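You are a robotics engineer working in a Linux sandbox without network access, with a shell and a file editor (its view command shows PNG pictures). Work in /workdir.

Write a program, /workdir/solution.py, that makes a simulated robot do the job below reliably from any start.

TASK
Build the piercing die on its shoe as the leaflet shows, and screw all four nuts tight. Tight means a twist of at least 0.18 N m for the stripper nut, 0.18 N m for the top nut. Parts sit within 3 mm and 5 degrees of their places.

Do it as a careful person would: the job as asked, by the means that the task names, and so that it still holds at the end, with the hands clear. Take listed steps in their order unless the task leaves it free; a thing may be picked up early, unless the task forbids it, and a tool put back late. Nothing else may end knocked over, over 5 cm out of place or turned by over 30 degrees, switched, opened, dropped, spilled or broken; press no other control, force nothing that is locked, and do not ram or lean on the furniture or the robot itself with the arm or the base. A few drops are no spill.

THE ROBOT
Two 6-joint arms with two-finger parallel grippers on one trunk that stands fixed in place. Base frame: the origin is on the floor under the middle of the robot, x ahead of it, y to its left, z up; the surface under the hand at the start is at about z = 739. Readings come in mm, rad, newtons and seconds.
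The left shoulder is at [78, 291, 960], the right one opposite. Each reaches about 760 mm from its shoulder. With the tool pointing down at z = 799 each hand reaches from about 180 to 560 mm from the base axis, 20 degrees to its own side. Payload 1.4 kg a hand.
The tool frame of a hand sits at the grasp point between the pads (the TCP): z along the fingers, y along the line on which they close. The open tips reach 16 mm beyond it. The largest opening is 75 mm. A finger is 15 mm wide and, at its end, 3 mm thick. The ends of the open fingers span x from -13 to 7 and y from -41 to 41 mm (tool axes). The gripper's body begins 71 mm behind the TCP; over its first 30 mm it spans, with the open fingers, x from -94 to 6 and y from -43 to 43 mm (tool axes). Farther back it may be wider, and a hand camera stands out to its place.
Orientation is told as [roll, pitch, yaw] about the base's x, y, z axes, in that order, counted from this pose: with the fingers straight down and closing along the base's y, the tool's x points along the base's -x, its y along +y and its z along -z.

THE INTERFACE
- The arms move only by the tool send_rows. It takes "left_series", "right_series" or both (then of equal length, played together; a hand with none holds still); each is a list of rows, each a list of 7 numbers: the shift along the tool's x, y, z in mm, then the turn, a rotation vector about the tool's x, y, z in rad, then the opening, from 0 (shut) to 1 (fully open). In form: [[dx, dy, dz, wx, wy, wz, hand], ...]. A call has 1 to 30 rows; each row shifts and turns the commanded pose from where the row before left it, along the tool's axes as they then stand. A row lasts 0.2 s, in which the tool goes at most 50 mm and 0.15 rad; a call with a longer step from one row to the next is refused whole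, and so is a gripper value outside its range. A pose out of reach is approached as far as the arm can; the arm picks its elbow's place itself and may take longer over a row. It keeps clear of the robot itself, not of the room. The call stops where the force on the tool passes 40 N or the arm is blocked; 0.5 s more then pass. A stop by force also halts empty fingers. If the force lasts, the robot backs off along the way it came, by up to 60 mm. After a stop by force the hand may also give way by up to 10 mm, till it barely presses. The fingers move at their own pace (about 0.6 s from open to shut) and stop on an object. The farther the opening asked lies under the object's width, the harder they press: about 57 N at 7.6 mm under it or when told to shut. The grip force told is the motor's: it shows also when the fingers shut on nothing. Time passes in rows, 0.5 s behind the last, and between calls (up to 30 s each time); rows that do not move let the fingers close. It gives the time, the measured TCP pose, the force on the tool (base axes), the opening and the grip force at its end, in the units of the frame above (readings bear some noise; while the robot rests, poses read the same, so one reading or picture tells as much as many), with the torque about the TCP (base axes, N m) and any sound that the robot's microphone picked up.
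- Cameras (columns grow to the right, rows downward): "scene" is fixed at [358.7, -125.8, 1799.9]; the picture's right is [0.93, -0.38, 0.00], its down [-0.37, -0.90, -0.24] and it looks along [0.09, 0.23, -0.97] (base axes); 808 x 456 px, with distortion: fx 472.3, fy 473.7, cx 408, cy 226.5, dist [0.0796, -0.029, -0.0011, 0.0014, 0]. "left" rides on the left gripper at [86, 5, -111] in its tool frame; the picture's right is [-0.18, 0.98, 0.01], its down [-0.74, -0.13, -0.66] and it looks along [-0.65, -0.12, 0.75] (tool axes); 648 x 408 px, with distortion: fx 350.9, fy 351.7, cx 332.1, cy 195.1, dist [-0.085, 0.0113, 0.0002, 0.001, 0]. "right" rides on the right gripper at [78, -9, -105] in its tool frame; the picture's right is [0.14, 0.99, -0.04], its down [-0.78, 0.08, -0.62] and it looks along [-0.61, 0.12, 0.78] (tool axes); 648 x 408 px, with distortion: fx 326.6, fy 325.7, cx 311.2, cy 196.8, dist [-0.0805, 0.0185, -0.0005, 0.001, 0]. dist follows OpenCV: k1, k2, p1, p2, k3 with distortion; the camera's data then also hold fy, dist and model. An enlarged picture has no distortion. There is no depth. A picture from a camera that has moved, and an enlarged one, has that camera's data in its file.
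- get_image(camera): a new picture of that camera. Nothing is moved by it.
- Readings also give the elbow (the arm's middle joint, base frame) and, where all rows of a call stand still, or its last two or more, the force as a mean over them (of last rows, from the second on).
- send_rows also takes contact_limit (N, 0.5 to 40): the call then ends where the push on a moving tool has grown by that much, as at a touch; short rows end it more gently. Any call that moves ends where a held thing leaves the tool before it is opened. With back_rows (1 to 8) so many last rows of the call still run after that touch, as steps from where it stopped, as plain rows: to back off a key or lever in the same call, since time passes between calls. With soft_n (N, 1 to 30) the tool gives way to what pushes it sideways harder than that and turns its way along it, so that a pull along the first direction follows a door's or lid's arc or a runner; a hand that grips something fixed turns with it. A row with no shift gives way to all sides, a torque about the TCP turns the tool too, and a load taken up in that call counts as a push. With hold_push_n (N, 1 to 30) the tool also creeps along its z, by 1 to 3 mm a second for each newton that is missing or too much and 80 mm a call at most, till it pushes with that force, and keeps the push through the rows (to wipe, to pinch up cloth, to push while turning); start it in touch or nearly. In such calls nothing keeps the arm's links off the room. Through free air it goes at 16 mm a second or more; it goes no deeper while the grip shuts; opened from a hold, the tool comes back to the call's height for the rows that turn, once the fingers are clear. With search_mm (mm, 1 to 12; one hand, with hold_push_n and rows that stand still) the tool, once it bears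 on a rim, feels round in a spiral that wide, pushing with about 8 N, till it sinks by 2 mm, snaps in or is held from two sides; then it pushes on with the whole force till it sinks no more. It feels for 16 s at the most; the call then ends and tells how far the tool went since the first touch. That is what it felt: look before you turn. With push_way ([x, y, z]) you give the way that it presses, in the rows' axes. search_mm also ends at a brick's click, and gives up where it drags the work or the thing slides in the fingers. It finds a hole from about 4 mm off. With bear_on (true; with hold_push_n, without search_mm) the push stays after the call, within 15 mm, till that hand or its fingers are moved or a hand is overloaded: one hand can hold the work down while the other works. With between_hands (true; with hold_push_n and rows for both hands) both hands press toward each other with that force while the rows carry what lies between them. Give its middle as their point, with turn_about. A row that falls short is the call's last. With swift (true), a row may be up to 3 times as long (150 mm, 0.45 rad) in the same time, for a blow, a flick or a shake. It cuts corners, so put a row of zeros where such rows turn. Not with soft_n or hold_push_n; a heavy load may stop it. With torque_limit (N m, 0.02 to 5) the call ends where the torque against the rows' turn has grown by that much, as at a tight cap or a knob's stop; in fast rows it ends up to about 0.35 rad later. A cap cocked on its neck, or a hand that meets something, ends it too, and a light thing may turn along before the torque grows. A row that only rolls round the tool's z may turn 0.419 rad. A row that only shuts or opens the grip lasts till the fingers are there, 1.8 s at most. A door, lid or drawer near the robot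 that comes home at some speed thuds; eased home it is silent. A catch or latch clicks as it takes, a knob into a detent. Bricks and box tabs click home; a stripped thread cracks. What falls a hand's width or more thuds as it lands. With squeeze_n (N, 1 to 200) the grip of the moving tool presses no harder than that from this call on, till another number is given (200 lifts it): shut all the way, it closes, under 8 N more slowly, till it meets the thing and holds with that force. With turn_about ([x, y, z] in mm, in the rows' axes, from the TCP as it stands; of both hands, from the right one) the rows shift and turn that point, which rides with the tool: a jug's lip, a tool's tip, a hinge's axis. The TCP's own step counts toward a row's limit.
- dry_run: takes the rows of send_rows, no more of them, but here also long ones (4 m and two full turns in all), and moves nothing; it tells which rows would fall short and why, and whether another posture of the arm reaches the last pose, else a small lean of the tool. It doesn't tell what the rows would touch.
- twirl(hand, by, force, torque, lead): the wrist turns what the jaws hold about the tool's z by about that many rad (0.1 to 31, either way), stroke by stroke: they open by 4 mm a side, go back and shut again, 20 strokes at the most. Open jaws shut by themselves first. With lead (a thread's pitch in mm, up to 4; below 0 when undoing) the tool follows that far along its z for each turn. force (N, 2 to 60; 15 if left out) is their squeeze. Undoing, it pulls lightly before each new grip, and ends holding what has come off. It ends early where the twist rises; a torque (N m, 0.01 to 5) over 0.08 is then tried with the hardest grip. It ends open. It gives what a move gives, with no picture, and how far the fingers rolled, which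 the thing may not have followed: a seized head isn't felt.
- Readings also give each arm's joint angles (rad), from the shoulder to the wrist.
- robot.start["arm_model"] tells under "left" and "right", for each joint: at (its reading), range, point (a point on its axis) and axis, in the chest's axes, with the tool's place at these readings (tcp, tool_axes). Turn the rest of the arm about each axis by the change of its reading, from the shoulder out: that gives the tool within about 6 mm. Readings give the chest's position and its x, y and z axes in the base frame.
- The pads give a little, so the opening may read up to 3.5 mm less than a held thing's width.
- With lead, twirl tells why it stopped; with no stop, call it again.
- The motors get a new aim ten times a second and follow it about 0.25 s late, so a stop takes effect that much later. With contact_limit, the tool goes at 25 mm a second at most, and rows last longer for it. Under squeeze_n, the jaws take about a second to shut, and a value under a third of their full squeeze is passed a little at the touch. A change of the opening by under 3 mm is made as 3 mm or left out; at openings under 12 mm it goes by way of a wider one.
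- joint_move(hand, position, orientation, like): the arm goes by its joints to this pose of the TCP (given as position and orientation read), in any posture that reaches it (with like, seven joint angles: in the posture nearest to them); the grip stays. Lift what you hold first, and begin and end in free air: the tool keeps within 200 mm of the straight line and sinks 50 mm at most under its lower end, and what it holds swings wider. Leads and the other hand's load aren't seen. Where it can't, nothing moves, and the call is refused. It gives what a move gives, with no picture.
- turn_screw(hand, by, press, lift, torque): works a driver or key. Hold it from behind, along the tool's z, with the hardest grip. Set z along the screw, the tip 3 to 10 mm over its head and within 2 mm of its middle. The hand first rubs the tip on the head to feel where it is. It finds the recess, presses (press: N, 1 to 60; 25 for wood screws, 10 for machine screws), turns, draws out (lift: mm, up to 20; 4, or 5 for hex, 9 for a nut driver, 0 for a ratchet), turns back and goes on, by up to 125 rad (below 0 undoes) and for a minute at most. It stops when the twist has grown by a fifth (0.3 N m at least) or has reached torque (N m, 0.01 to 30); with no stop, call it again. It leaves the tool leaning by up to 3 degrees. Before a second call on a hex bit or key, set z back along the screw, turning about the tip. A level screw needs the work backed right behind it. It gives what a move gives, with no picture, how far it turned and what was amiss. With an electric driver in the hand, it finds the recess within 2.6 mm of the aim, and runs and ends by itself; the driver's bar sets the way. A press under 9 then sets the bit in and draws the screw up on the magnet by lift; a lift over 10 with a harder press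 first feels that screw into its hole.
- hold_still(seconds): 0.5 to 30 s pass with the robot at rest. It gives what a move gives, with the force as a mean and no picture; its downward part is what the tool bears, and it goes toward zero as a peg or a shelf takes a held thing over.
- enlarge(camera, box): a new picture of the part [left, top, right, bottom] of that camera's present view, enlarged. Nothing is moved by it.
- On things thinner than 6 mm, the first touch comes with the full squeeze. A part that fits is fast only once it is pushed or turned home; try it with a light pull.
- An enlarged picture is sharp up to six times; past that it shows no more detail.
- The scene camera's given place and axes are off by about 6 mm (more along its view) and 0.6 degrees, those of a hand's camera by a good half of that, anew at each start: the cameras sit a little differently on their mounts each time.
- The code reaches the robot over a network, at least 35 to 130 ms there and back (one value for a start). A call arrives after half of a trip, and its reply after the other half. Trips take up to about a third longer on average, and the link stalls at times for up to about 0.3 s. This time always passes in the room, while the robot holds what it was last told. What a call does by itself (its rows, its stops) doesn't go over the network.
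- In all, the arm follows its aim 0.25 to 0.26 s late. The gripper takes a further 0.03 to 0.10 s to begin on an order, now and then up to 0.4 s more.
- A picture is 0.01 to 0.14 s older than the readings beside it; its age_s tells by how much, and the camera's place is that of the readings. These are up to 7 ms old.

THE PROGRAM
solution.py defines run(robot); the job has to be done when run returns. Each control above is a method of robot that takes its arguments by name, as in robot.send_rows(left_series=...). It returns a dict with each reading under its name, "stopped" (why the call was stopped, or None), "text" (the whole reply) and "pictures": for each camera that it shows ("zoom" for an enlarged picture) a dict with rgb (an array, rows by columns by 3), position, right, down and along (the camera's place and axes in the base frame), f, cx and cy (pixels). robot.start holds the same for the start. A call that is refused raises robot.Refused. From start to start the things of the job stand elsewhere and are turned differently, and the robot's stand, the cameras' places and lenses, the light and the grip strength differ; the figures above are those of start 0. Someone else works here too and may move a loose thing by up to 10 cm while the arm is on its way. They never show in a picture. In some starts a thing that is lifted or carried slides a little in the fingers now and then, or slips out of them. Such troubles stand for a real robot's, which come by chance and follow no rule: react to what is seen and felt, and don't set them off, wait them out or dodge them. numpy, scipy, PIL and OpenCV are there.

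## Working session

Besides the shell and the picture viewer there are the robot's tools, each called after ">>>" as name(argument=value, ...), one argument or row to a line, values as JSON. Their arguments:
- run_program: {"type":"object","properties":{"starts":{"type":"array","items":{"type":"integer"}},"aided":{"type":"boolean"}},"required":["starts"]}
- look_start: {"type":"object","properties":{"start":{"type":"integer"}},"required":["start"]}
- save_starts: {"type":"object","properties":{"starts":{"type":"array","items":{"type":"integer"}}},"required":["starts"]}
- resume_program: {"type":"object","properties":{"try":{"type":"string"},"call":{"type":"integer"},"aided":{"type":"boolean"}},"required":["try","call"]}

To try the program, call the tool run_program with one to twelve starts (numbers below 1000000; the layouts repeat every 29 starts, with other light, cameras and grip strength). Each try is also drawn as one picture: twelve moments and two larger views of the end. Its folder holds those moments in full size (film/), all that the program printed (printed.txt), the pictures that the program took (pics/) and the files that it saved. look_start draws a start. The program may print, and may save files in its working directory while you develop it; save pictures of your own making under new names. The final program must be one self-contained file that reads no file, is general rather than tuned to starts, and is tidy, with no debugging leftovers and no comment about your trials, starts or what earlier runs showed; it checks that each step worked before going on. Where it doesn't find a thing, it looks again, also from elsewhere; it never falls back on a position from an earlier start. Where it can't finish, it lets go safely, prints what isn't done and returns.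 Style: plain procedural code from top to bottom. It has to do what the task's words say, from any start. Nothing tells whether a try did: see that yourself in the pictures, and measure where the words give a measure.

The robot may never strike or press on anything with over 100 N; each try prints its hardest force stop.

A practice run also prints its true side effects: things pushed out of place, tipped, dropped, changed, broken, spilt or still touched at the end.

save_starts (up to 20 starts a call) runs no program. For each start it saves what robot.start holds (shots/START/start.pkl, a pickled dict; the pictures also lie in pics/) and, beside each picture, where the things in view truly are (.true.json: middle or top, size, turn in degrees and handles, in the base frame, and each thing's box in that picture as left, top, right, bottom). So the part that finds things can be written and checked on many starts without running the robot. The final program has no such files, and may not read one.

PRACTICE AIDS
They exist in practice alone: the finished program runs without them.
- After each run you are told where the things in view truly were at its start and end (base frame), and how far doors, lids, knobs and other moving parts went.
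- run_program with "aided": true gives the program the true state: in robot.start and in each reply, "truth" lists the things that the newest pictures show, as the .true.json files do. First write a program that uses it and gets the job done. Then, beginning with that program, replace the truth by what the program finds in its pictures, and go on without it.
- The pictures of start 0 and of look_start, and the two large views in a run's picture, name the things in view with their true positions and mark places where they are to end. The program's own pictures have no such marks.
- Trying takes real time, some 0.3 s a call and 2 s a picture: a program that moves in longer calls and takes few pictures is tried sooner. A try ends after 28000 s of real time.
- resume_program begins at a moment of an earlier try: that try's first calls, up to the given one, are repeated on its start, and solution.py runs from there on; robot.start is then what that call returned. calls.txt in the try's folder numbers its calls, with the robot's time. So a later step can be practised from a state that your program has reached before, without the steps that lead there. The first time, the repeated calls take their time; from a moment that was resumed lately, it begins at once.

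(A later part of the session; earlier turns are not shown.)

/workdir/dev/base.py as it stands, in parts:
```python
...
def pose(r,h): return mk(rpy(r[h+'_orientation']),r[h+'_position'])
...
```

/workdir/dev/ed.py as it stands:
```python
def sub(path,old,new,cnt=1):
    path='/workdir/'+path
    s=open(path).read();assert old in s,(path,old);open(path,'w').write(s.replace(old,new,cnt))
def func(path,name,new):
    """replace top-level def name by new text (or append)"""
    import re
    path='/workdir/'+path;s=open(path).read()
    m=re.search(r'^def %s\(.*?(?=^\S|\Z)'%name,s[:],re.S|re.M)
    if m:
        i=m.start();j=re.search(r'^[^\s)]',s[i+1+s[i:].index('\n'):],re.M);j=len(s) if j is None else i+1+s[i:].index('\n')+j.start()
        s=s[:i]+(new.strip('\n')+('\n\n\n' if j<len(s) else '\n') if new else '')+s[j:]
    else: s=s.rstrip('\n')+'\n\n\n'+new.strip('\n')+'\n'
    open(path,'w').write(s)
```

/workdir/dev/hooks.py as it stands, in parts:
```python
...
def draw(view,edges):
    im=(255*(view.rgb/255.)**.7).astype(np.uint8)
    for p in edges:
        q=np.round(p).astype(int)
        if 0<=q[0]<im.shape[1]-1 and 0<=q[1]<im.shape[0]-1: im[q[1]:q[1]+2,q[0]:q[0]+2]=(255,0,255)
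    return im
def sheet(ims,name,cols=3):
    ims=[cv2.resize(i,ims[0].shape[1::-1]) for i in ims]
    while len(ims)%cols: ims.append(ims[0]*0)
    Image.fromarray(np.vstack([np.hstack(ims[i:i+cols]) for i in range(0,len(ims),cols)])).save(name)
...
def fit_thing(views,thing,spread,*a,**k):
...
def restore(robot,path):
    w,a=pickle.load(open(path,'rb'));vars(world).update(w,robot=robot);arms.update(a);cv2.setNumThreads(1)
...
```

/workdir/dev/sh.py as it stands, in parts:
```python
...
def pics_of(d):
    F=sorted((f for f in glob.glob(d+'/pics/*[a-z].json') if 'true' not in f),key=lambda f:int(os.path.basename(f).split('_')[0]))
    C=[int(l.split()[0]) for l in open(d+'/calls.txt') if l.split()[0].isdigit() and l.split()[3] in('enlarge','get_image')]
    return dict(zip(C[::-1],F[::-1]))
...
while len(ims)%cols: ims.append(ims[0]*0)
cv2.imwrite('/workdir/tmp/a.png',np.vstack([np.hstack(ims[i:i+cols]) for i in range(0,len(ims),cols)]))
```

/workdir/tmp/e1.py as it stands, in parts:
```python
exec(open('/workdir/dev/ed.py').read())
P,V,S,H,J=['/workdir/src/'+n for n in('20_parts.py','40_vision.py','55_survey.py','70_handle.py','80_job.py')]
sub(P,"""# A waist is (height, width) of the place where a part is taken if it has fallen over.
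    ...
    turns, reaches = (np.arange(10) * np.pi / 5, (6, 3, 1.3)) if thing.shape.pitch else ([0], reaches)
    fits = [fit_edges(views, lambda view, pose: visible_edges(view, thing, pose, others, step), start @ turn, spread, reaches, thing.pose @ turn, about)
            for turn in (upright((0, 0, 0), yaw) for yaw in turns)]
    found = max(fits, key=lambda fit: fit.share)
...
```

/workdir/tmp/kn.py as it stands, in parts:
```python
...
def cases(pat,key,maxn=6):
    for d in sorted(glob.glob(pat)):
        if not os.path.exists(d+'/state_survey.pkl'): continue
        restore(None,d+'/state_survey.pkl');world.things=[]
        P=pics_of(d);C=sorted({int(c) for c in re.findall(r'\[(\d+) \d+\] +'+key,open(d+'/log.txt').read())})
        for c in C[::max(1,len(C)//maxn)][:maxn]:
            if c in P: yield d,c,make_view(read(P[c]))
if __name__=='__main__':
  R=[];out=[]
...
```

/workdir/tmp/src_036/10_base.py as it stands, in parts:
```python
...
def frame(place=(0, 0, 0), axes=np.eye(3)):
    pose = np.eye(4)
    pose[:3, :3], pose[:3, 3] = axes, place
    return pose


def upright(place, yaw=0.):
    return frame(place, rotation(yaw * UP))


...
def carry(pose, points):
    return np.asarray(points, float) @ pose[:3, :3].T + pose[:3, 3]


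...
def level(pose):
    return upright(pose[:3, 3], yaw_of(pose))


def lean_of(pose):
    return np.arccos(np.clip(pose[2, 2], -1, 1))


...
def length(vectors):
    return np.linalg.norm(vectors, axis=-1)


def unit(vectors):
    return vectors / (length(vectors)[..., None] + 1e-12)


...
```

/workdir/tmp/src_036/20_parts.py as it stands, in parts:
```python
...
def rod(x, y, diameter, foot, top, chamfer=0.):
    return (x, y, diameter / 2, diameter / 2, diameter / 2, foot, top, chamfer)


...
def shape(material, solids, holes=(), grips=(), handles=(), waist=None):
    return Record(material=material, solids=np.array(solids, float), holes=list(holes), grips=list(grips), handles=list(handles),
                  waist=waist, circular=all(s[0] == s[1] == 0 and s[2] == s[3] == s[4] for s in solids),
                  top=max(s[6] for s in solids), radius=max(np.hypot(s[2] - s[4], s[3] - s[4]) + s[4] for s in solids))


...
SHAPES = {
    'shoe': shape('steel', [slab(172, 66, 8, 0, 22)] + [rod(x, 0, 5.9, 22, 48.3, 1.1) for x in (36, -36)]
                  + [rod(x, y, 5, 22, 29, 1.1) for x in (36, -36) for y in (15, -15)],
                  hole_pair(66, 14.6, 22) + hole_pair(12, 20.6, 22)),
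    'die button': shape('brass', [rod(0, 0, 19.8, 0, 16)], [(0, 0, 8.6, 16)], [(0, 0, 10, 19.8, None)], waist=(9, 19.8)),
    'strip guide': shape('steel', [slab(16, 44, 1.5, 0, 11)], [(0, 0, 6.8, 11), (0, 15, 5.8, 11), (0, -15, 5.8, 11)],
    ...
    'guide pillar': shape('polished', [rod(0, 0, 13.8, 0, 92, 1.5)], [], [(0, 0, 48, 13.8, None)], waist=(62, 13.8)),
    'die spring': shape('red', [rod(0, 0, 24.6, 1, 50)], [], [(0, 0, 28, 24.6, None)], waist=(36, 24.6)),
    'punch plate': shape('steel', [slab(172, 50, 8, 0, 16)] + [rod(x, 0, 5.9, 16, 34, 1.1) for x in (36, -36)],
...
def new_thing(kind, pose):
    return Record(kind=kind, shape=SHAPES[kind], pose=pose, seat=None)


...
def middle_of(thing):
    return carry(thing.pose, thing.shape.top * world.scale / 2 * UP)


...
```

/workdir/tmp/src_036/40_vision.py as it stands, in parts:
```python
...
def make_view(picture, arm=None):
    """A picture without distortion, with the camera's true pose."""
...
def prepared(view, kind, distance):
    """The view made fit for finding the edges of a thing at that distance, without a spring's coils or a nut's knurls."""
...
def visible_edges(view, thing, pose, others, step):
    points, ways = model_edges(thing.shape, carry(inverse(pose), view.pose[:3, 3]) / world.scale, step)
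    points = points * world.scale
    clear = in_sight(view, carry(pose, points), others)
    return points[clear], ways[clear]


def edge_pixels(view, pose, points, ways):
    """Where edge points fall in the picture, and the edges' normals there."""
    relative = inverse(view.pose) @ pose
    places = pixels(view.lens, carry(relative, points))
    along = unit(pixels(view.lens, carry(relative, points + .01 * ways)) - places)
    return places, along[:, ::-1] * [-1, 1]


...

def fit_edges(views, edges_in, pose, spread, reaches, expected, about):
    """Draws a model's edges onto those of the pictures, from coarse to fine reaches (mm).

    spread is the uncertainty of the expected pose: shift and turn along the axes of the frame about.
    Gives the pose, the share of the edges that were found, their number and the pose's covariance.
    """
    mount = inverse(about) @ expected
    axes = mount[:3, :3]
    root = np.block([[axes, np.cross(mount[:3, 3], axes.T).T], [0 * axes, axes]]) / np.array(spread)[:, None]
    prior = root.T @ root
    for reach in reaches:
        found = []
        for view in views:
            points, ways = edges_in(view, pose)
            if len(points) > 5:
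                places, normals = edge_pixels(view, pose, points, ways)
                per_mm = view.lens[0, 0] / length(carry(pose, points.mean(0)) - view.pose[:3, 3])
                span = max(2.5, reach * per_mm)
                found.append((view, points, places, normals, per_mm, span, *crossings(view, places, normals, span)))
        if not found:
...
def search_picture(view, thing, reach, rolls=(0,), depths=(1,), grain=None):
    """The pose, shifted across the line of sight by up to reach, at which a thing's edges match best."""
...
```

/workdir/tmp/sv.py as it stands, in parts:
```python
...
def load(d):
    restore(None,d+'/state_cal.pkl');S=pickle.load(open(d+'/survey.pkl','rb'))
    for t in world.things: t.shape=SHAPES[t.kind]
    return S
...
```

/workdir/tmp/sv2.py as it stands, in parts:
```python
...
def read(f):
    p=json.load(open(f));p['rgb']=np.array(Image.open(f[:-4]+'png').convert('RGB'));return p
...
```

```bash
cd /workdir && sed -i "s#'/workdir/src/'+n#'src/'+n#; /^sub(S,\"radii/d" tmp/e1.py && cat >> tmp/e1.py <<'E'
sub(S,"""    for lean, height in rests:
        post = form.top > 3 * form.radius and not lean
""","""    for lean, height in rests:
        if height + form.top > view.pose[2, 3] - 40:
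            continue
        post = form.top > 3 * form.radius and not lean
""")
E
python3 tmp/e1.py && cat > tmp/sp.py <<'E'
exec(open('/workdir/tmp/kn.py').read().split("if __name__")[0])
# free standing springs: fit with free position, compare z to table
R=[];ims=[]
for d in sorted(glob.glob('/workdir/runs/036_*')):
    restore(None,d+'/state_survey.pkl');world.things=[]
    P=pics_of(d);txt=open(d+'/log.txt').read();n=0
    for m in re.finditer(r'GRIP die spring\([^)]* l0\) (\w+)(.*?)(gripped|RAISE|\Z)',txt,re.S):
        a=arms[m[1]]
        for c in sorted({int(c) for c in re.findall(r'\[(\d+) \d+\] +fit \[\d+\] die spring',m[2])}):
            if n>4: break
            n+=1
            v=make_view(read(P[c]));v.grey=np.median(a.greys,0);best=None
            t0=time.process_time()
            for dist in (120,140,160,185):
                t=new_thing('die spring',frame(carry(v.pose,[0,0,dist])-25*UP));w=prepared(v,'die spring',dist)
                f=fit_thing([w],t,[20,20,20,.06,.06,.1],start=search_picture(w,t,20))
                if not best or f.share>best.share: best=f
            t.pose=best.pose;dist=length(middle_of(t)-v.pose[:3,3]);w=prepared(v,'die spring',dist);s=unit(middle_of(t)-v.pose[:3,3])
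            row=[]
            for dia in (23.4,23.8,24.2,24.6,25,25.4):
                t.shape=shape('red',[rod(0,0,dia,0,50)],plain=True,pitch=6.7);t0=time.process_time()
                f=fit_thing([w],t,[20,20,20,.06,.06,.1]);row+=[f.share]
            R.append(row);print(d[-7:],c,'%.0f'%dist,np.array(row),'lean %.1f'%np.degrees(lean_of(best.pose)),'%.2f'%(time.process_time()-t0))
            t.shape=SHAPES['die spring']
            fs=[fit_edges([w],lambda view,pose:visible_edges(view,t,pose,[],1.5),t.pose@u,[20,20,20,.06,.06,.1],(3,1.3),t.pose@u,t.pose) for u in [upright((0,0,0),y) for y in np.arange(10)*np.pi/5]]
            f=max(fs,key=lambda f:f.share)
            if n in(1,3): ims.append(cv2.resize(draw(w,edge_pixels(w,f.pose,*visible_edges(w,t,f.pose,[],.7))[0]),(388,280)))
print(np.median(R,0));sheet(ims[:20],'/workdir/tmp/a.png',5)
E
python3 tmp/sp.py
```

```text
start10 429 176 [0.87 0.85 0.86 0.88 0.85 0.86] lean 1.5 0.04
start10 432 159 [0.86 0.85 0.86 0.85 0.84 0.84] lean 1.7 0.05
start10 434 147 [0.89 0.89 0.89 0.89 0.89 0.87] lean 2.5 0.04
start10 476 115 [0.15 0.14 0.16 0.16 0.16 0.18] lean 0.9 0.03
start10 480 202 [0.91 0.91 0.91 0.9  0.91 0.91] lean 6.3 0.03
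start11 394 175 [0.92 0.93 0.92 0.92 0.91 0.9 ] lean 4.1 0.04
start11 401 176 [0.92 0.92 0.92 0.91 0.91 0.9 ] lean 4.1 0.04
start11 408 184 [0.93 0.93 0.93 0.93 0.93 0.93] lean 3.9 0.04
start11 415 185 [0.92 0.93 0.93 0.93 0.93 0.93] lean 3.9 0.04
start11 422 181 [0.92 0.92 0.92 0.93 0.93 0.92] lean 2.6 0.04
start13 345 195 [0.94 0.95 0.94 0.94 0.94 0.94] lean 2.2 0.04
start13 353 194 [0.95 0.95 0.95 0.95 0.95 0.96] lean 1.5 0.05
start13 356 168 [0.93 0.94 0.94 0.94 0.94 0.94] lean 1.9 0.04
start13 358 121 [0.92 0.93 0.92 0.92 0.92 0.93] lean 1.3 0.05
start13 391 198 [0.97 0.97 0.96 0.96 0.96 0.95] lean 4.9 0.04
start14 270 170 [0.92 0.93 0.94 0.95 0.95 0.95] lean 2.0 0.04
start14 273 161 [0.93 0.93 0.91 0.93 0.95 0.95] lean 2.4 0.04
start14 275 122 [0.94 0.94 0.94 0.91 0.89 0.9 ] lean 2.9 0.04
start14 358 199 [0.96 0.96 0.96 0.96 0.96 0.96] lean 2.6 0.04
start14 365 179 [0.96 0.96 0.96 0.96 0.96 0.96] lean 1.5 0.04
start15 313 180 [0.94 0.93 0.93 0.93 0.91 0.91] lean 3.4 0.04
start15 316 156 [0.91 0.9  0.92 0.94 0.95 0.95] lean 3.3 0.04
start15 318 144 [0.92 0.9  0.91 0.89 0.89 0.83] lean 3.2 0.04
start15 401 180 [0.93 0.92 0.86 0.82 0.8  0.8 ] lean 1.9 0.04
start15 403 156 [0.89 0.87 0.82 0.83 0.83 0.83] lean 1.8 0.04
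start17 351 172 [0.44 0.45 0.44 0.44 0.43 0.43] lean 4.0 0.04
start17 353 158 [0.92 0.9  0.91 0.91 0.9  0.85] lean 3.7 0.05
start17 431 234 [0.97 0.97 0.97 0.96 0.97 0.97] lean 9.4 0.03
start17 433 156 [0.83 0.82 0.8  0.8  0.75 0.8 ] lean 3.0 0.04
start17 435 149 [0.77 0.77 0.77 0.76 0.73 0.7 ] lean 1.8 0.04
start19 374 196 [0.99 0.99 0.99 0.99 0.99 0.99] lean 2.3 0.04
start19 389 195 [0.99 0.99 0.99 0.99 0.98 0.97] lean 2.3 0.04
start19 404 195 [0.97 0.97 0.97 0.97 0.96 0.96] lean 2.5 0.04
start19 419 197 [0.95 0.95 0.95 0.94 0.94 0.94] lean 2.4 0.04
start19 426 197 [0.97 0.97 0.96 0.96 0.96 0.95] lean 2.5 0.04
_start2 545 193 [0.91 0.91 0.9  0.9  0.89 0.88] lean 2.7 0.04
_start2 552 173 [0.93 0.93 0.94 0.94 0.94 0.94] lean 2.2 0.04
_start2 554 158 [0.93 0.94 0.94 0.95 0.95 0.95] lean 3.8 0.04
_start2 556 135 [0.94 0.94 0.94 0.94 0.95 0.95] lean 4.3 0.04
_start2 596 116 [0.25 0.25 0.24 0.24 0.24 0.24] lean 2.2 0.04
_start4 304 177 [0.98 0.98 0.97 0.98 0.98 0.98] lean 2.4 0.04
_start4 311 172 [0.51 0.52 0.51 0.52 0.52 0.53] lean 1.2 0.04
_start4 314 156 [0.94 0.94 0.94 0.94 0.95 0.95] lean 2.3 0.05
_start4 316 139 [0.9  0.9  0.93 0.93 0.93 0.94] lean 2.8 0.05
_start4 367 115 [0.13 0.13 0.14 0.13 0.14 0.14] lean 0.5 0.03
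_start7 310 206 [0.92 0.92 0.91 0.91 0.91 0.91] lean 5.7 0.04
_start7 312 171 [0.93 0.92 0.92 0.92 0.92 0.92] lean 5.9 0.04
_start7 387 194 [0.96 0.96 0.96 0.97 0.97 0.97] lean 7.1 0.04
_start7 389 146 [0.95 0.96 0.97 0.98 0.98 0.98] lean 6.7 0.05
_start7 391 132 [0.91 0.9  0.93 0.95 0.96 0.96] lean 5.3 0.04
[0.93 0.93 0.93 0.93 0.93 0.93]
```

View /workdir/tmp/a.png

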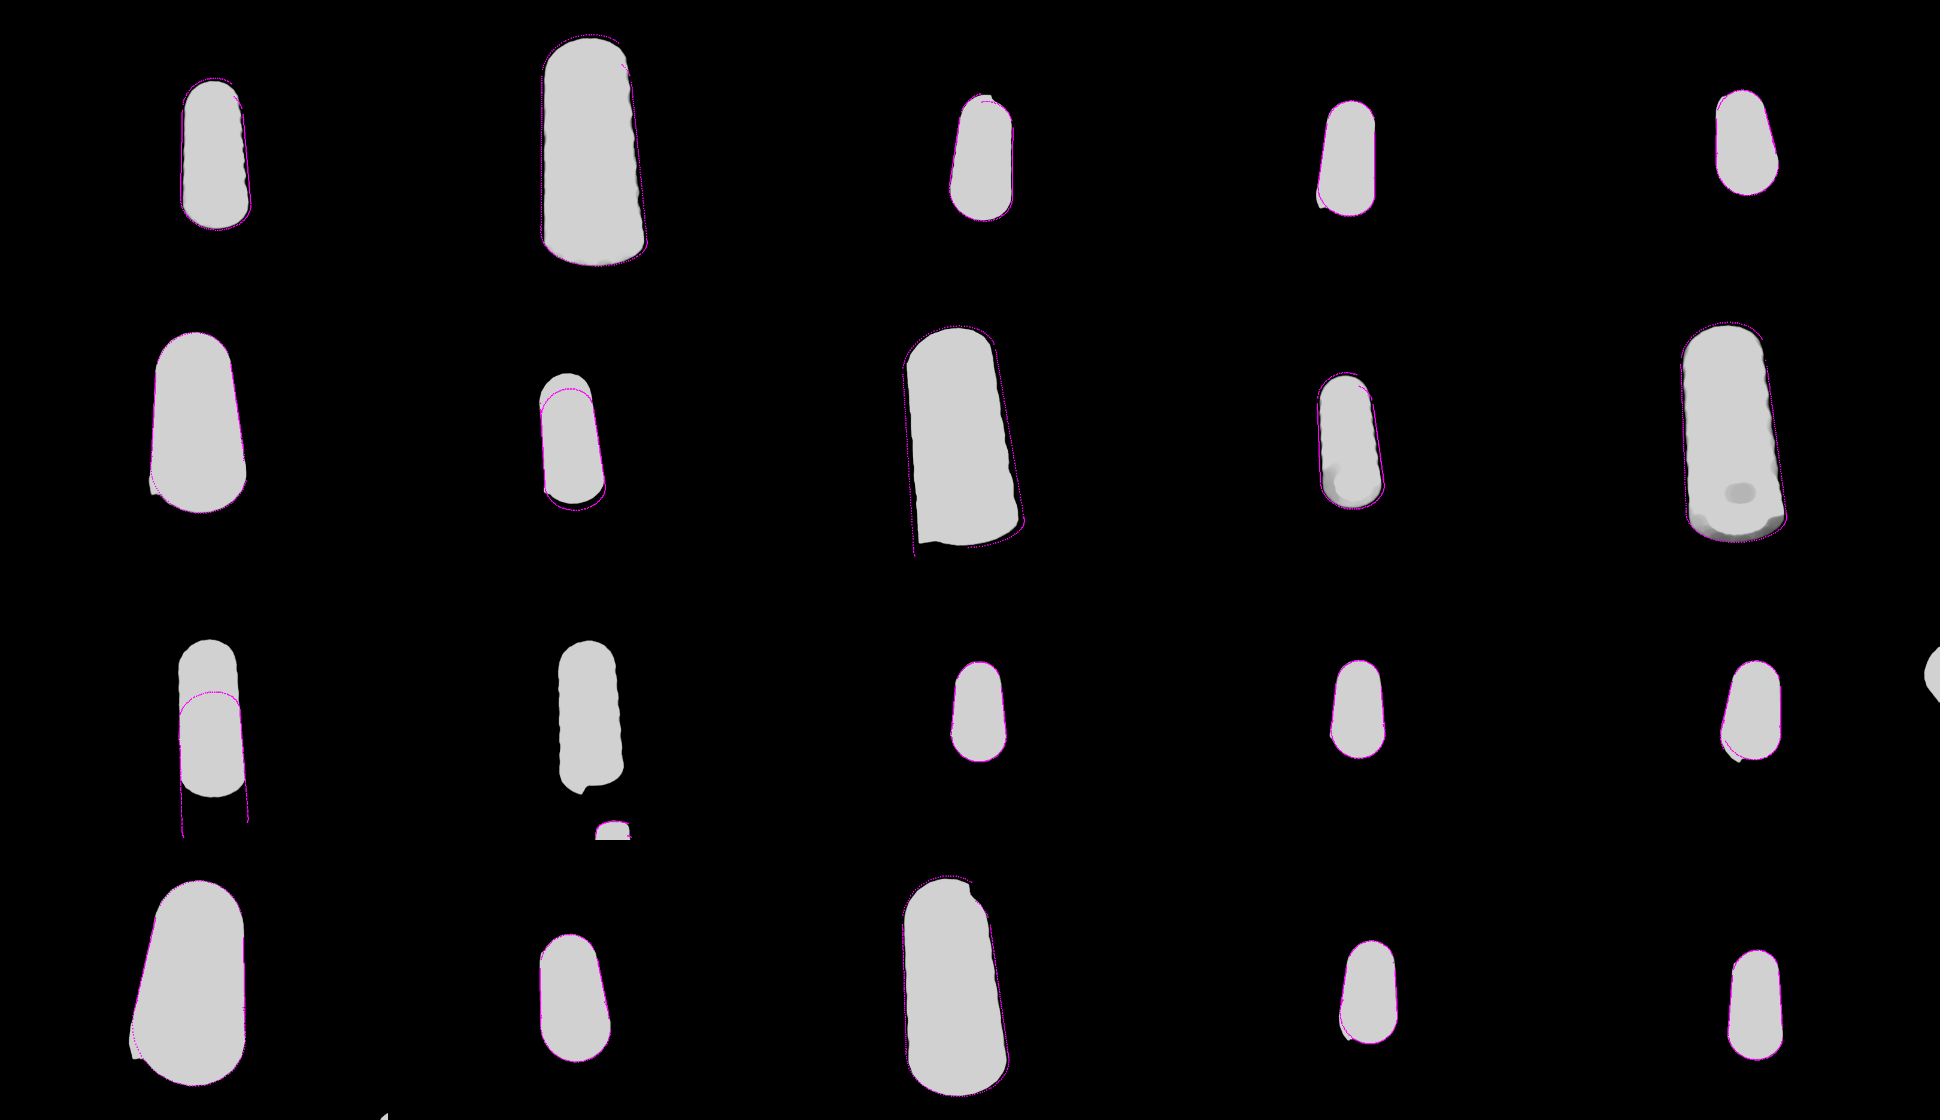

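```bash
cd /workdir && cat > tmp/sp2.py <<'E'
exec(open('/workdir/tmp/kn.py').read().split("if __name__")[0])
ims=[]
for s,c,dist,h in ((15,318,144,'left'),(10,434,147,'left'),(17,435,149,'left')):
    d='/workdir/runs/036_start%d'%s
    restore(None,d+'/state_survey.pkl');world.things=[];P=pics_of(d)
    h=re.findall(r'\[%d \d+\] +steer|travel (\w+)'%c,open(d+'/log.txt').read().split('[%d '%c)[0])[-1]
    v=make_view(read(P[c]));v.grey=np.median(arms[h].greys,0)
    t=new_thing('die spring',frame(carry(v.pose,[0,0,dist])-25*UP));w=prepared(v,'die spring',dist)
    for i in range(3): t.pose=level(fit_thing([w],t,[20,20,20,.003,.003,.1],start=search_picture(w,t,20)).pose)
    fs=[fit_edges([w],lambda view,pose:visible_edges(view,t,pose,[],1.5),t.pose@u,[20,20,20,.003,.003,.1],(6,3,1.3),t.pose@u,t.pose) for u in [upright((0,0,0),y) for y in np.arange(10)*np.pi/5]]
    print(s,world.scale,np.array([f.share for f in fs]),np.array([f.pose[2,3]-world.table for f in fs]))
    f=max(fs,key=lambda f:f.share);e=edge_pixels(w,f.pose,*visible_edges(w,t,f.pose,[],1))[0]
    ims+=[draw(w,e),draw(v,e)]
sheet(ims[::2]+ims[1::2],'/workdir/tmp/a.png',3)
E
python3 tmp/sp2.py
```

```text
15 0.9298515157064415 [0.59 0.58 0.58 0.54 0.31 0.33 0.35 0.5  0.53 0.56] [ 7.19  7.69  8.66  9.18 14.52 16.1  13.71  6.63  6.93  6.99]
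10 1.0139057478799456 [0.01 0.02 0.38 0.57 0.59 0.71 0.6  0.77 0.52 0.02] [10.33 10.68  9.4  10.85 11.36 11.73 12.69 12.94  9.06 10.02]
17 1.0060620014118347 [0.58 0.6  0.53 0.57 0.62 0.62 0.66 0.5  0.49 0.53] [11.83 12.56  7.75  4.49  5.15  6.04  9.73 10.02 11.02 11.38]
```

View /workdir/tmp/a.png

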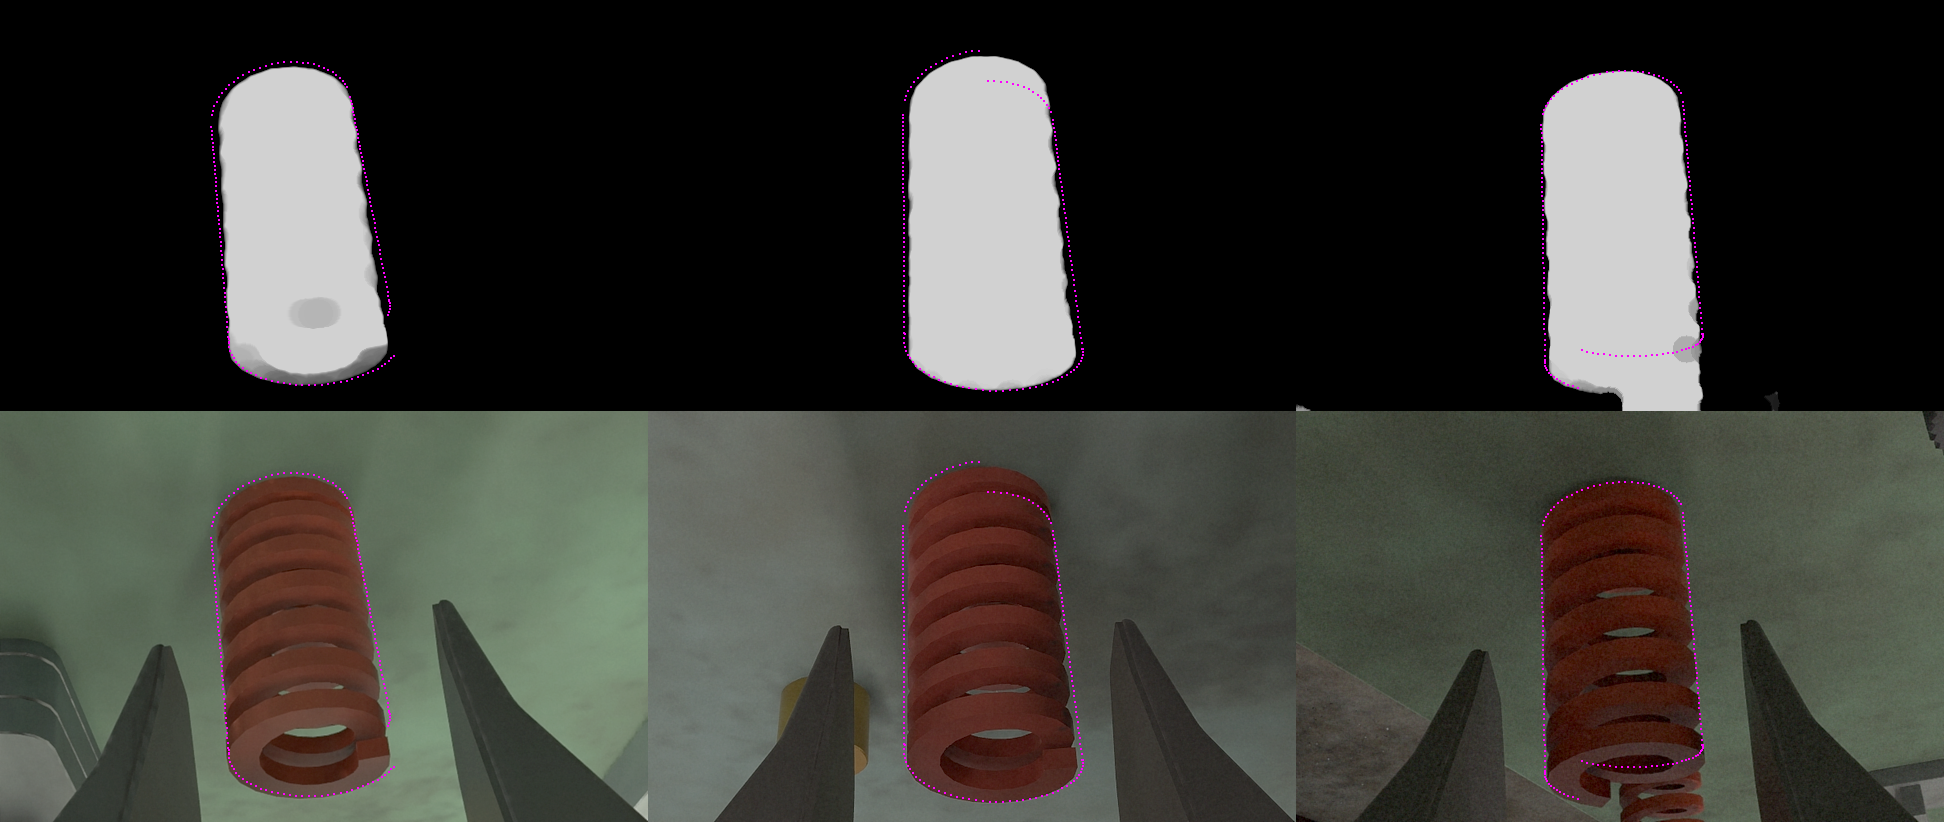

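```bash
cd /workdir && cat > tmp/e2.py <<'E'
exec(open('/workdir/dev/ed.py').read())
V='src/40_vision.py'
sub(V,"def fit_edges(views, edges_in, pose, spread, reaches, expected, about):","def fit_edges(views, edges_in, pose, spread, reaches, expected, about, circular=False):")
sub(V,"""    prior = root.T @ root
""","""    prior = root.T @ root
    prior[5, 5] += 1e8 * circular
""")
sub(V,"""    fits = [fit_edges(views, lambda view, pose: visible_edges(view, thing, pose, others, step), start @ turn, spread, reaches, thing.pose @ turn, about)
""","""    edges_in = lambda view, pose: visible_edges(view, thing, pose, others, step)
    fits = [fit_edges(views, edges_in, start @ turn, spread, reaches, thing.pose @ turn, about, thing.shape.circular)
""")
E
python3 tmp/e2.py; sed -i 's/(23.4,23.8,24.2,24.6,25,25.4)/(22.2,22.6,23,23.4,23.8,24.2,24.6,25)/; s/for dist in (120,140,160,185)/for dist in (120,140,160,185,210,235)/' tmp/sp.py; python3 tmp/sp.py | tail -52
```

```text
start10 429 192 [0.9  0.9  0.89 0.87 0.84 0.8  0.75 0.69] lean 6.8 0.04
start10 432 172 [0.83 0.84 0.85 0.85 0.82 0.76 0.68 0.66] lean 3.6 0.04
start10 434 158 [0.83 0.87 0.89 0.88 0.84 0.73 0.74 0.73] lean 3.7 0.04
start10 476 115 [0.15 0.14 0.15 0.14 0.14 0.16 0.16 0.16] lean 1.0 0.03
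start10 480 248 [0.86 0.84 0.84 0.83 0.82 0.81 0.85 0.84] lean 6.3 0.03
start11 394 181 [0.91 0.92 0.92 0.92 0.93 0.92 0.92 0.91] lean 5.3 0.04
start11 401 183 [0.9  0.92 0.92 0.92 0.92 0.92 0.91 0.91] lean 5.3 0.04
start11 408 184 [0.93 0.92 0.91 0.92 0.93 0.93 0.93 0.93] lean 3.9 0.04
start11 415 185 [0.92 0.91 0.91 0.92 0.93 0.92 0.93 0.93] lean 3.9 0.04
start11 422 181 [0.92 0.91 0.9  0.89 0.88 0.89 0.91 0.91] lean 2.6 0.04
start13 345 195 [0.95 0.95 0.95 0.95 0.95 0.94 0.94 0.94] lean 2.2 0.04
start13 353 194 [0.95 0.94 0.95 0.95 0.95 0.95 0.95 0.95] lean 1.5 0.04
start13 356 168 [0.94 0.93 0.91 0.92 0.94 0.94 0.94 0.94] lean 1.9 0.04
start13 358 137 [0.92 0.89 0.84 0.85 0.88 0.9  0.91 0.92] lean 2.4 0.05
start13 391 198 [0.95 0.95 0.96 0.97 0.97 0.96 0.96 0.96] lean 4.9 0.04
start14 270 170 [0.91 0.87 0.9  0.92 0.94 0.94 0.95 0.95] lean 2.0 0.04
start14 273 161 [0.93 0.9  0.8  0.84 0.88 0.91 0.93 0.95] lean 2.4 0.05
start14 275 138 [0.92 0.89 0.82 0.75 0.72 0.78 0.84 0.89] lean 3.1 0.05
start14 358 200 [0.96 0.96 0.96 0.96 0.96 0.96 0.96 0.96] lean 2.6 0.04
start14 365 197 [0.96 0.96 0.96 0.96 0.96 0.96 0.96 0.96] lean 2.6 0.04
start15 313 196 [0.97 0.97 0.96 0.93 0.89 0.84 0.79 0.72] lean 5.8 0.04
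start15 316 167 [0.93 0.93 0.93 0.91 0.88 0.83 0.76 0.69] lean 6.5 0.04
start15 318 154 [0.89 0.92 0.92 0.92 0.87 0.75 0.66 0.7 ] lean 4.3 0.05
start15 401 180 [0.93 0.94 0.93 0.9  0.83 0.78 0.76 0.76] lean 2.0 0.04
start15 403 165 [0.84 0.87 0.89 0.87 0.78 0.79 0.79 0.81] lean 2.1 0.04
start17 351 172 [0.44 0.44 0.44 0.44 0.45 0.44 0.44 0.43] lean 4.0 0.04
start17 353 168 [0.8  0.86 0.89 0.91 0.86 0.79 0.71 0.71] lean 3.4 0.05
start17 431 307 [1.   1.   1.   0.98 0.99 0.99 1.   0.99] lean 4.1 0.03
start17 433 251 [1. 1. 1. 1. 1. 1. 1. 1.] lean 3.2 0.03
start17 435 157 [0.68 0.75 0.75 0.7  0.68 0.67 0.64 0.64] lean 1.6 0.05
start19 374 196 [0.98 0.98 0.99 0.99 0.98 0.99 0.99 0.99] lean 2.3 0.04
start19 389 195 [0.97 0.98 0.99 0.99 0.99 0.99 0.99 0.97] lean 2.4 0.04
start19 404 196 [0.96 0.96 0.97 0.97 0.97 0.97 0.97 0.96] lean 2.5 0.04
start19 419 197 [0.95 0.95 0.95 0.95 0.95 0.95 0.94 0.94] lean 2.4 0.04
start19 426 197 [0.97 0.96 0.97 0.97 0.97 0.96 0.96 0.96] lean 2.5 0.04
_start2 545 194 [0.9  0.91 0.91 0.91 0.92 0.9  0.9  0.89] lean 2.8 0.04
_start2 552 189 [0.94 0.94 0.94 0.93 0.94 0.95 0.95 0.95] lean 3.8 0.04
_start2 554 158 [0.95 0.94 0.94 0.93 0.94 0.94 0.95 0.95] lean 3.9 0.05
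_start2 556 135 [0.93 0.93 0.92 0.9  0.91 0.93 0.94 0.95] lean 4.3 0.04
_start2 596 116 [0.25 0.25 0.25 0.25 0.25 0.24 0.24 0.24] lean 2.2 0.05
_start4 304 198 [0.97 0.97 0.97 0.98 0.98 0.97 0.98 0.98] lean 3.1 0.04
_start4 311 172 [0.49 0.5  0.5  0.51 0.52 0.51 0.52 0.52] lean 1.1 0.04
_start4 314 163 [0.93 0.94 0.94 0.94 0.94 0.93 0.91 0.87] lean 1.5 0.05
_start4 316 145 [0.87 0.9  0.91 0.9  0.89 0.86 0.79 0.75] lean 2.7 0.05
_start4 367 115 [0.14 0.13 0.13 0.13 0.13 0.13 0.14 0.15] lean 0.6 0.03
_start7 310 206 [0.92 0.92 0.92 0.92 0.92 0.91 0.91 0.91] lean 5.7 0.04
_start7 312 170 [0.93 0.93 0.93 0.92 0.92 0.92 0.92 0.92] lean 6.0 0.05
_start7 387 194 [0.95 0.95 0.95 0.96 0.96 0.97 0.96 0.97] lean 7.0 0.04
_start7 389 167 [0.96 0.94 0.94 0.95 0.96 0.97 0.98 0.98] lean 7.5 0.05
_start7 391 147 [0.92 0.9  0.88 0.9  0.92 0.94 0.95 0.96] lean 8.2 0.05
[0.93 0.92 0.92 0.92 0.92 0.92 0.92 0.92]
```

```bash
cd /workdir && grep -h "gripped.*spring" runs/036*/log.txt | cut -c1-70 | head -12; python3 - <<'E'
import json,glob,numpy as np
R=[]
for f in sorted(glob.glob('shots/*/pics/*scene.true.json'))[:20]:
    t=json.load(open(f));t=t if isinstance(t,list) else sum([v for v in t.values() if isinstance(v,list)],[])
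    sh=[x for x in t if x['name']=='die shoe'][0];sp=[x for x in t if x['name']=='die spring']
    k=max(sh['size'])/172
    for s in sp: R.append(np.array(s['size'])/k)
print(sp[0]);print(np.mean(R,0),np.std(R,0))
E
```

```text
[435 580]   gripped 24.1 of 24.94 die spring(339,-42,-1.4 y-0 l0)
[479 706]   gripped 23.7 of 24.77 die spring(351,271,-7.0 y0 l0)
[359 472]   gripped 25.5 of 26.6 die spring(257,-395,-9.7 y-0 l0)
[277 372]   gripped 22.5 of 23.7 die spring(420,196,-6.6 y0 l0)
[377 495]   gripped 22.5 of 23.7 die spring(496,-334,-1.4 y-0 l0)
[319 470]   gripped 21.8 of 22.87 die spring(485,200,-4.6 y-0 l0)
[460 684]   gripped 22.1 of 22.87 die spring(715,-316,9.9 y-144 l90)
[512 767]   gripped 21.8 of 22.87 die spring(667,-349,13.9 y36 l90)
[778 1452]   gripped 22.1 of 22.87 die spring(400,-76,6.0 y-60 l96)
[840 1603]   gripped 22.1 of 22.87 die spring(369,-55,14.8 y118 l90)
[871 1662]   gripped 21.8 of 22.87 die spring(449,-60,-1.1 y0 l0)
[408 572]   gripped 23.8 of 24.75 die spring(535,255,13.2 y170 l90)
{'name': 'die spring', 'centre': [580.0, 386.0, 772.0], 'size': [23.0, 23.0, 47.0], 'yaw': 61.0, 'tilt': 0, 'foot_top_z': [749.0, 796.0], 'box': [188, 295, 214, 337]}
[24.63707954 24.63707954 50.01106736] [0.29979256 0.29979256 0.26235395]
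```

```bash
cd /workdir && cat > tmp/sp3.py <<'E'
exec(open('/workdir/tmp/kn.py').read().split("if __name__")[0])
C=[]
for s,c,dist in ((15,318,154),(10,434,158),(13,358,137),(14,275,138),(14,273,161),(15,403,165),(17,353,168),(2,556,135),(4,316,145),(4,314,163),(7,391,147),(7,312,170),(11,422,181),(19,374,196)):
    d='/workdir/runs/036_start%d'%s
    restore(None,d+'/state_survey.pkl');world.things=[];P=pics_of(d)
    h=re.findall(r'GRIP [^)]*\) (\w+)',open(d+'/log.txt').read().split('\n[%d '%c)[0])[-1]
    v=make_view(read(P[c]));v.grey=np.median(arms[h].greys,0)
    t=new_thing('die spring',frame(carry(v.pose,[0,0,dist])-25*UP));w=prepared(v,'die spring',dist)
    t.shape=shape('red',[rod(0,0,23.2,0,50)],plain=True,pitch=6.7)
    for i in range(3): t.pose=fit_thing([w],t,[20,20,20,.06,.06,.1],start=search_picture(w,t,20) if not i else None).pose
    C.append((v,w,t,world.scale))
def one(c,dia,p):
    v,w,t,world.scale=c;t.shape=shape('red',[rod(0,0,dia,0,50)],plain=True,pitch=p)
    fs=[fit_edges([w],lambda view,pose:visible_edges(view,t,pose,[],1.),t.pose@u,[20,20,20,.1,.1,.1],(6,3,2,1),t.pose@u,t.pose,True) for u in [upright((0,0,0),y) for y in np.arange(24)*np.pi/12]]
    return max(fs,key=lambda f:f.share)
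best=(0,)
for p in (5.5,6.1,6.7,7.3):
    for dia in (22,22.4,22.8,23.2,23.6,24):
        r=np.array([one(c,dia,p).share for c in C]);print(p,dia,'%.3f'%r.mean(),r);best=max(best,(r.mean(),dia,p))
ims=[]
for c in C[:12]:
    f=one(c,*best[1:]);ims.append(draw(c[0],edge_pixels(c[1],f.pose,*visible_edges(c[1],c[2],f.pose,[],1))[0])[:,164:484])
sheet(ims,'/workdir/tmp/a.png',6)
E
python3 tmp/sp3.py
```

```text
5.5 22 0.841 [0.77 0.73 0.9  0.79 0.9  0.73 0.64 0.92 0.76 0.87 0.94 0.93 0.92 0.98]
5.5 22.4 0.878 [0.84 0.8  0.91 0.87 0.92 0.81 0.7  0.94 0.82 0.91 0.95 0.93 0.92 0.97]
5.5 22.8 0.906 [0.89 0.85 0.91 0.91 0.94 0.87 0.78 0.94 0.88 0.94 0.95 0.93 0.93 0.97]
5.5 23.2 0.918 [0.93 0.9  0.87 0.91 0.92 0.9  0.86 0.94 0.91 0.95 0.93 0.93 0.93 0.97]
5.5 23.6 0.908 [0.93 0.91 0.81 0.88 0.88 0.88 0.9  0.94 0.93 0.96 0.88 0.93 0.92 0.98]
5.5 24 0.876 [0.87 0.84 0.8  0.81 0.81 0.77 0.88 0.91 0.92 0.95 0.89 0.93 0.91 0.98]
6.1 22 0.853 [0.79 0.75 0.91 0.87 0.91 0.74 0.66 0.93 0.77 0.87 0.93 0.93 0.91 0.97]
6.1 22.4 0.875 [0.84 0.81 0.9  0.91 0.91 0.8  0.72 0.93 0.82 0.9  0.92 0.92 0.91 0.96]
6.1 22.8 0.888 [0.88 0.85 0.86 0.9  0.91 0.85 0.79 0.93 0.87 0.92 0.89 0.92 0.9  0.96]
6.1 23.2 0.887 [0.9  0.88 0.8  0.88 0.88 0.86 0.85 0.92 0.89 0.93 0.84 0.92 0.9  0.97]
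6.1 23.6 0.869 [0.87 0.85 0.78 0.81 0.82 0.82 0.86 0.89 0.89 0.93 0.85 0.92 0.89 0.98]
6.1 24 0.842 [0.78 0.75 0.82 0.77 0.81 0.77 0.81 0.86 0.86 0.92 0.88 0.91 0.87 0.98]
6.7 22 0.848 [0.79 0.77 0.89 0.91 0.91 0.73 0.67 0.92 0.77 0.86 0.89 0.92 0.89 0.96]
6.7 22.4 0.857 [0.83 0.8  0.84 0.91 0.91 0.79 0.73 0.91 0.82 0.88 0.85 0.92 0.88 0.95]
6.7 22.8 0.856 [0.84 0.81 0.76 0.88 0.88 0.83 0.79 0.9  0.85 0.9  0.79 0.92 0.87 0.97]
6.7 23.2 0.849 [0.85 0.83 0.75 0.81 0.82 0.82 0.82 0.87 0.86 0.91 0.82 0.91 0.85 0.97]
6.7 23.6 0.830 [0.81 0.78 0.8  0.78 0.77 0.74 0.81 0.84 0.84 0.9  0.84 0.9  0.83 0.98]
6.7 24 0.826 [0.72 0.71 0.83 0.81 0.82 0.77 0.74 0.87 0.81 0.89 0.87 0.91 0.84 0.98]
7.3 22 0.829 [0.79 0.76 0.82 0.9  0.89 0.73 0.67 0.89 0.78 0.84 0.81 0.92 0.86 0.94]
7.3 22.4 0.825 [0.81 0.78 0.76 0.86 0.86 0.77 0.73 0.86 0.8  0.86 0.75 0.91 0.84 0.96]
7.3 22.8 0.821 [0.81 0.78 0.72 0.8  0.8  0.81 0.77 0.82 0.82 0.87 0.79 0.91 0.82 0.97]
7.3 23.2 0.818 [0.81 0.79 0.77 0.78 0.74 0.78 0.78 0.82 0.82 0.88 0.81 0.89 0.81 0.97]
7.3 23.6 0.814 [0.75 0.72 0.81 0.83 0.78 0.72 0.75 0.85 0.79 0.86 0.84 0.9  0.81 0.98]
7.3 24 0.813 [0.72 0.7  0.85 0.81 0.83 0.74 0.7  0.89 0.75 0.84 0.85 0.91 0.83 0.98]
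```

View /workdir/tmp/a.png

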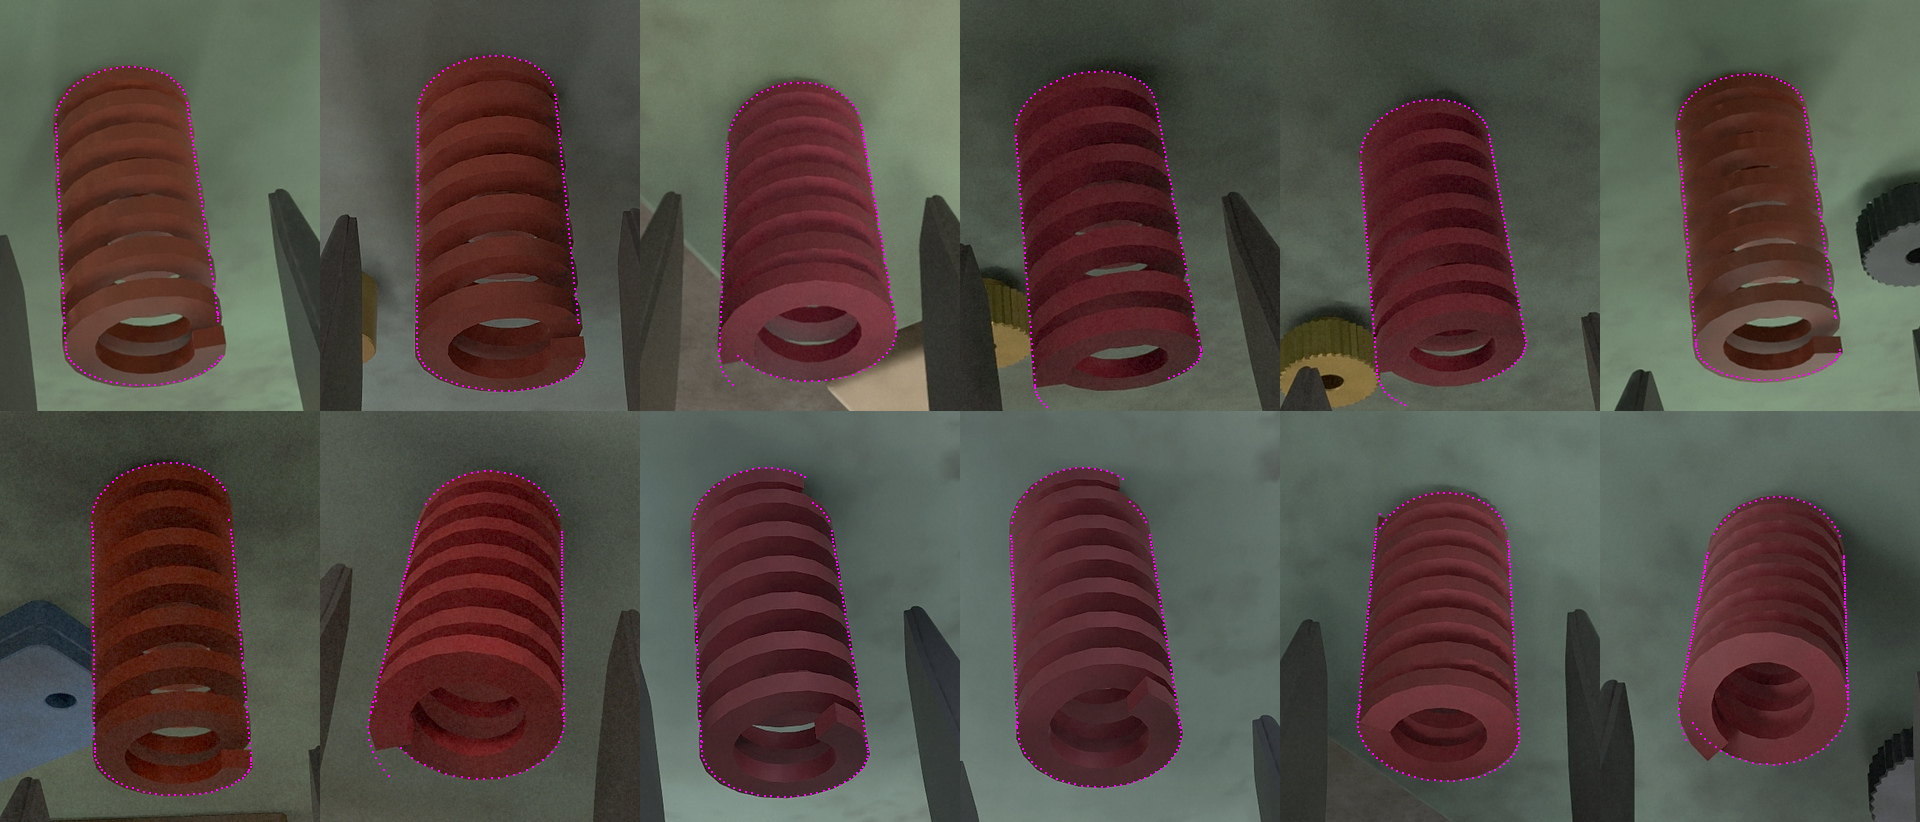

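```bash
cd /workdir && sed -i 's/for p in (5.5,6.1,6.7,7.3)/for p in (3.5,4.2,4.8,5.3)/; s/for dia in (22,22.4,22.8,23.2,23.6,24)/for dia in (23.2,23.6,24,24.4,24.8)/' tmp/sp3.py && python3 tmp/sp3.py
```

```text
3.5 23.2 0.878 [0.92 0.84 0.82 0.71 0.82 0.89 0.77 0.88 0.91 0.95 0.93 0.94 0.92 0.98]
3.5 23.6 0.912 [0.94 0.91 0.84 0.77 0.89 0.93 0.83 0.91 0.95 0.96 0.96 0.94 0.95 0.98]
3.5 24 0.932 [0.95 0.93 0.86 0.85 0.93 0.92 0.89 0.93 0.96 0.97 0.97 0.94 0.96 0.98]
3.5 24.4 0.924 [0.91 0.89 0.85 0.9  0.95 0.82 0.9  0.94 0.96 0.97 0.96 0.94 0.97 0.98]
3.5 24.8 0.887 [0.8  0.76 0.81 0.9  0.94 0.76 0.8  0.94 0.92 0.95 0.94 0.94 0.98 0.98]
4.2 23.2 0.921 [0.93 0.89 0.89 0.81 0.91 0.92 0.8  0.95 0.95 0.97 0.97 0.96 0.96 0.98]
4.2 23.6 0.943 [0.95 0.92 0.89 0.89 0.95 0.94 0.88 0.97 0.97 0.98 0.96 0.96 0.97 0.97]
4.2 24 0.944 [0.94 0.92 0.87 0.91 0.95 0.9  0.92 0.96 0.97 0.98 0.96 0.96 0.98 0.98]
4.2 24.4 0.912 [0.88 0.86 0.83 0.88 0.94 0.76 0.88 0.96 0.96 0.98 0.93 0.96 0.97 0.98]
4.2 24.8 0.868 [0.74 0.73 0.8  0.81 0.86 0.77 0.76 0.95 0.92 0.97 0.92 0.96 0.97 0.99]
4.8 23.2 0.934 [0.94 0.91 0.91 0.9  0.95 0.92 0.83 0.96 0.95 0.98 0.96 0.96 0.95 0.98]
4.8 23.6 0.942 [0.96 0.93 0.88 0.91 0.95 0.92 0.9  0.96 0.96 0.98 0.95 0.96 0.95 0.98]
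4.8 24 0.925 [0.92 0.91 0.84 0.89 0.92 0.87 0.92 0.95 0.96 0.98 0.92 0.96 0.95 0.98]
4.8 24.4 0.876 [0.82 0.8  0.8  0.82 0.82 0.72 0.85 0.94 0.94 0.97 0.91 0.96 0.94 0.99]
4.8 24.8 0.845 [0.69 0.72 0.84 0.73 0.85 0.77 0.71 0.9  0.87 0.96 0.93 0.95 0.92 0.99]
5.3 23.2 0.925 [0.93 0.91 0.89 0.91 0.94 0.91 0.85 0.94 0.92 0.96 0.94 0.94 0.93 0.97]
5.3 23.6 0.920 [0.94 0.92 0.84 0.9  0.89 0.89 0.9  0.94 0.94 0.96 0.91 0.94 0.93 0.98]
5.3 24 0.891 [0.89 0.87 0.79 0.84 0.84 0.8  0.9  0.93 0.94 0.96 0.89 0.94 0.92 0.99]
5.3 24.4 0.852 [0.76 0.73 0.83 0.76 0.83 0.74 0.8  0.89 0.9  0.95 0.91 0.93 0.91 0.99]
5.3 24.8 0.838 [0.72 0.72 0.85 0.76 0.87 0.75 0.7  0.9  0.81 0.93 0.93 0.92 0.89 0.98]
```

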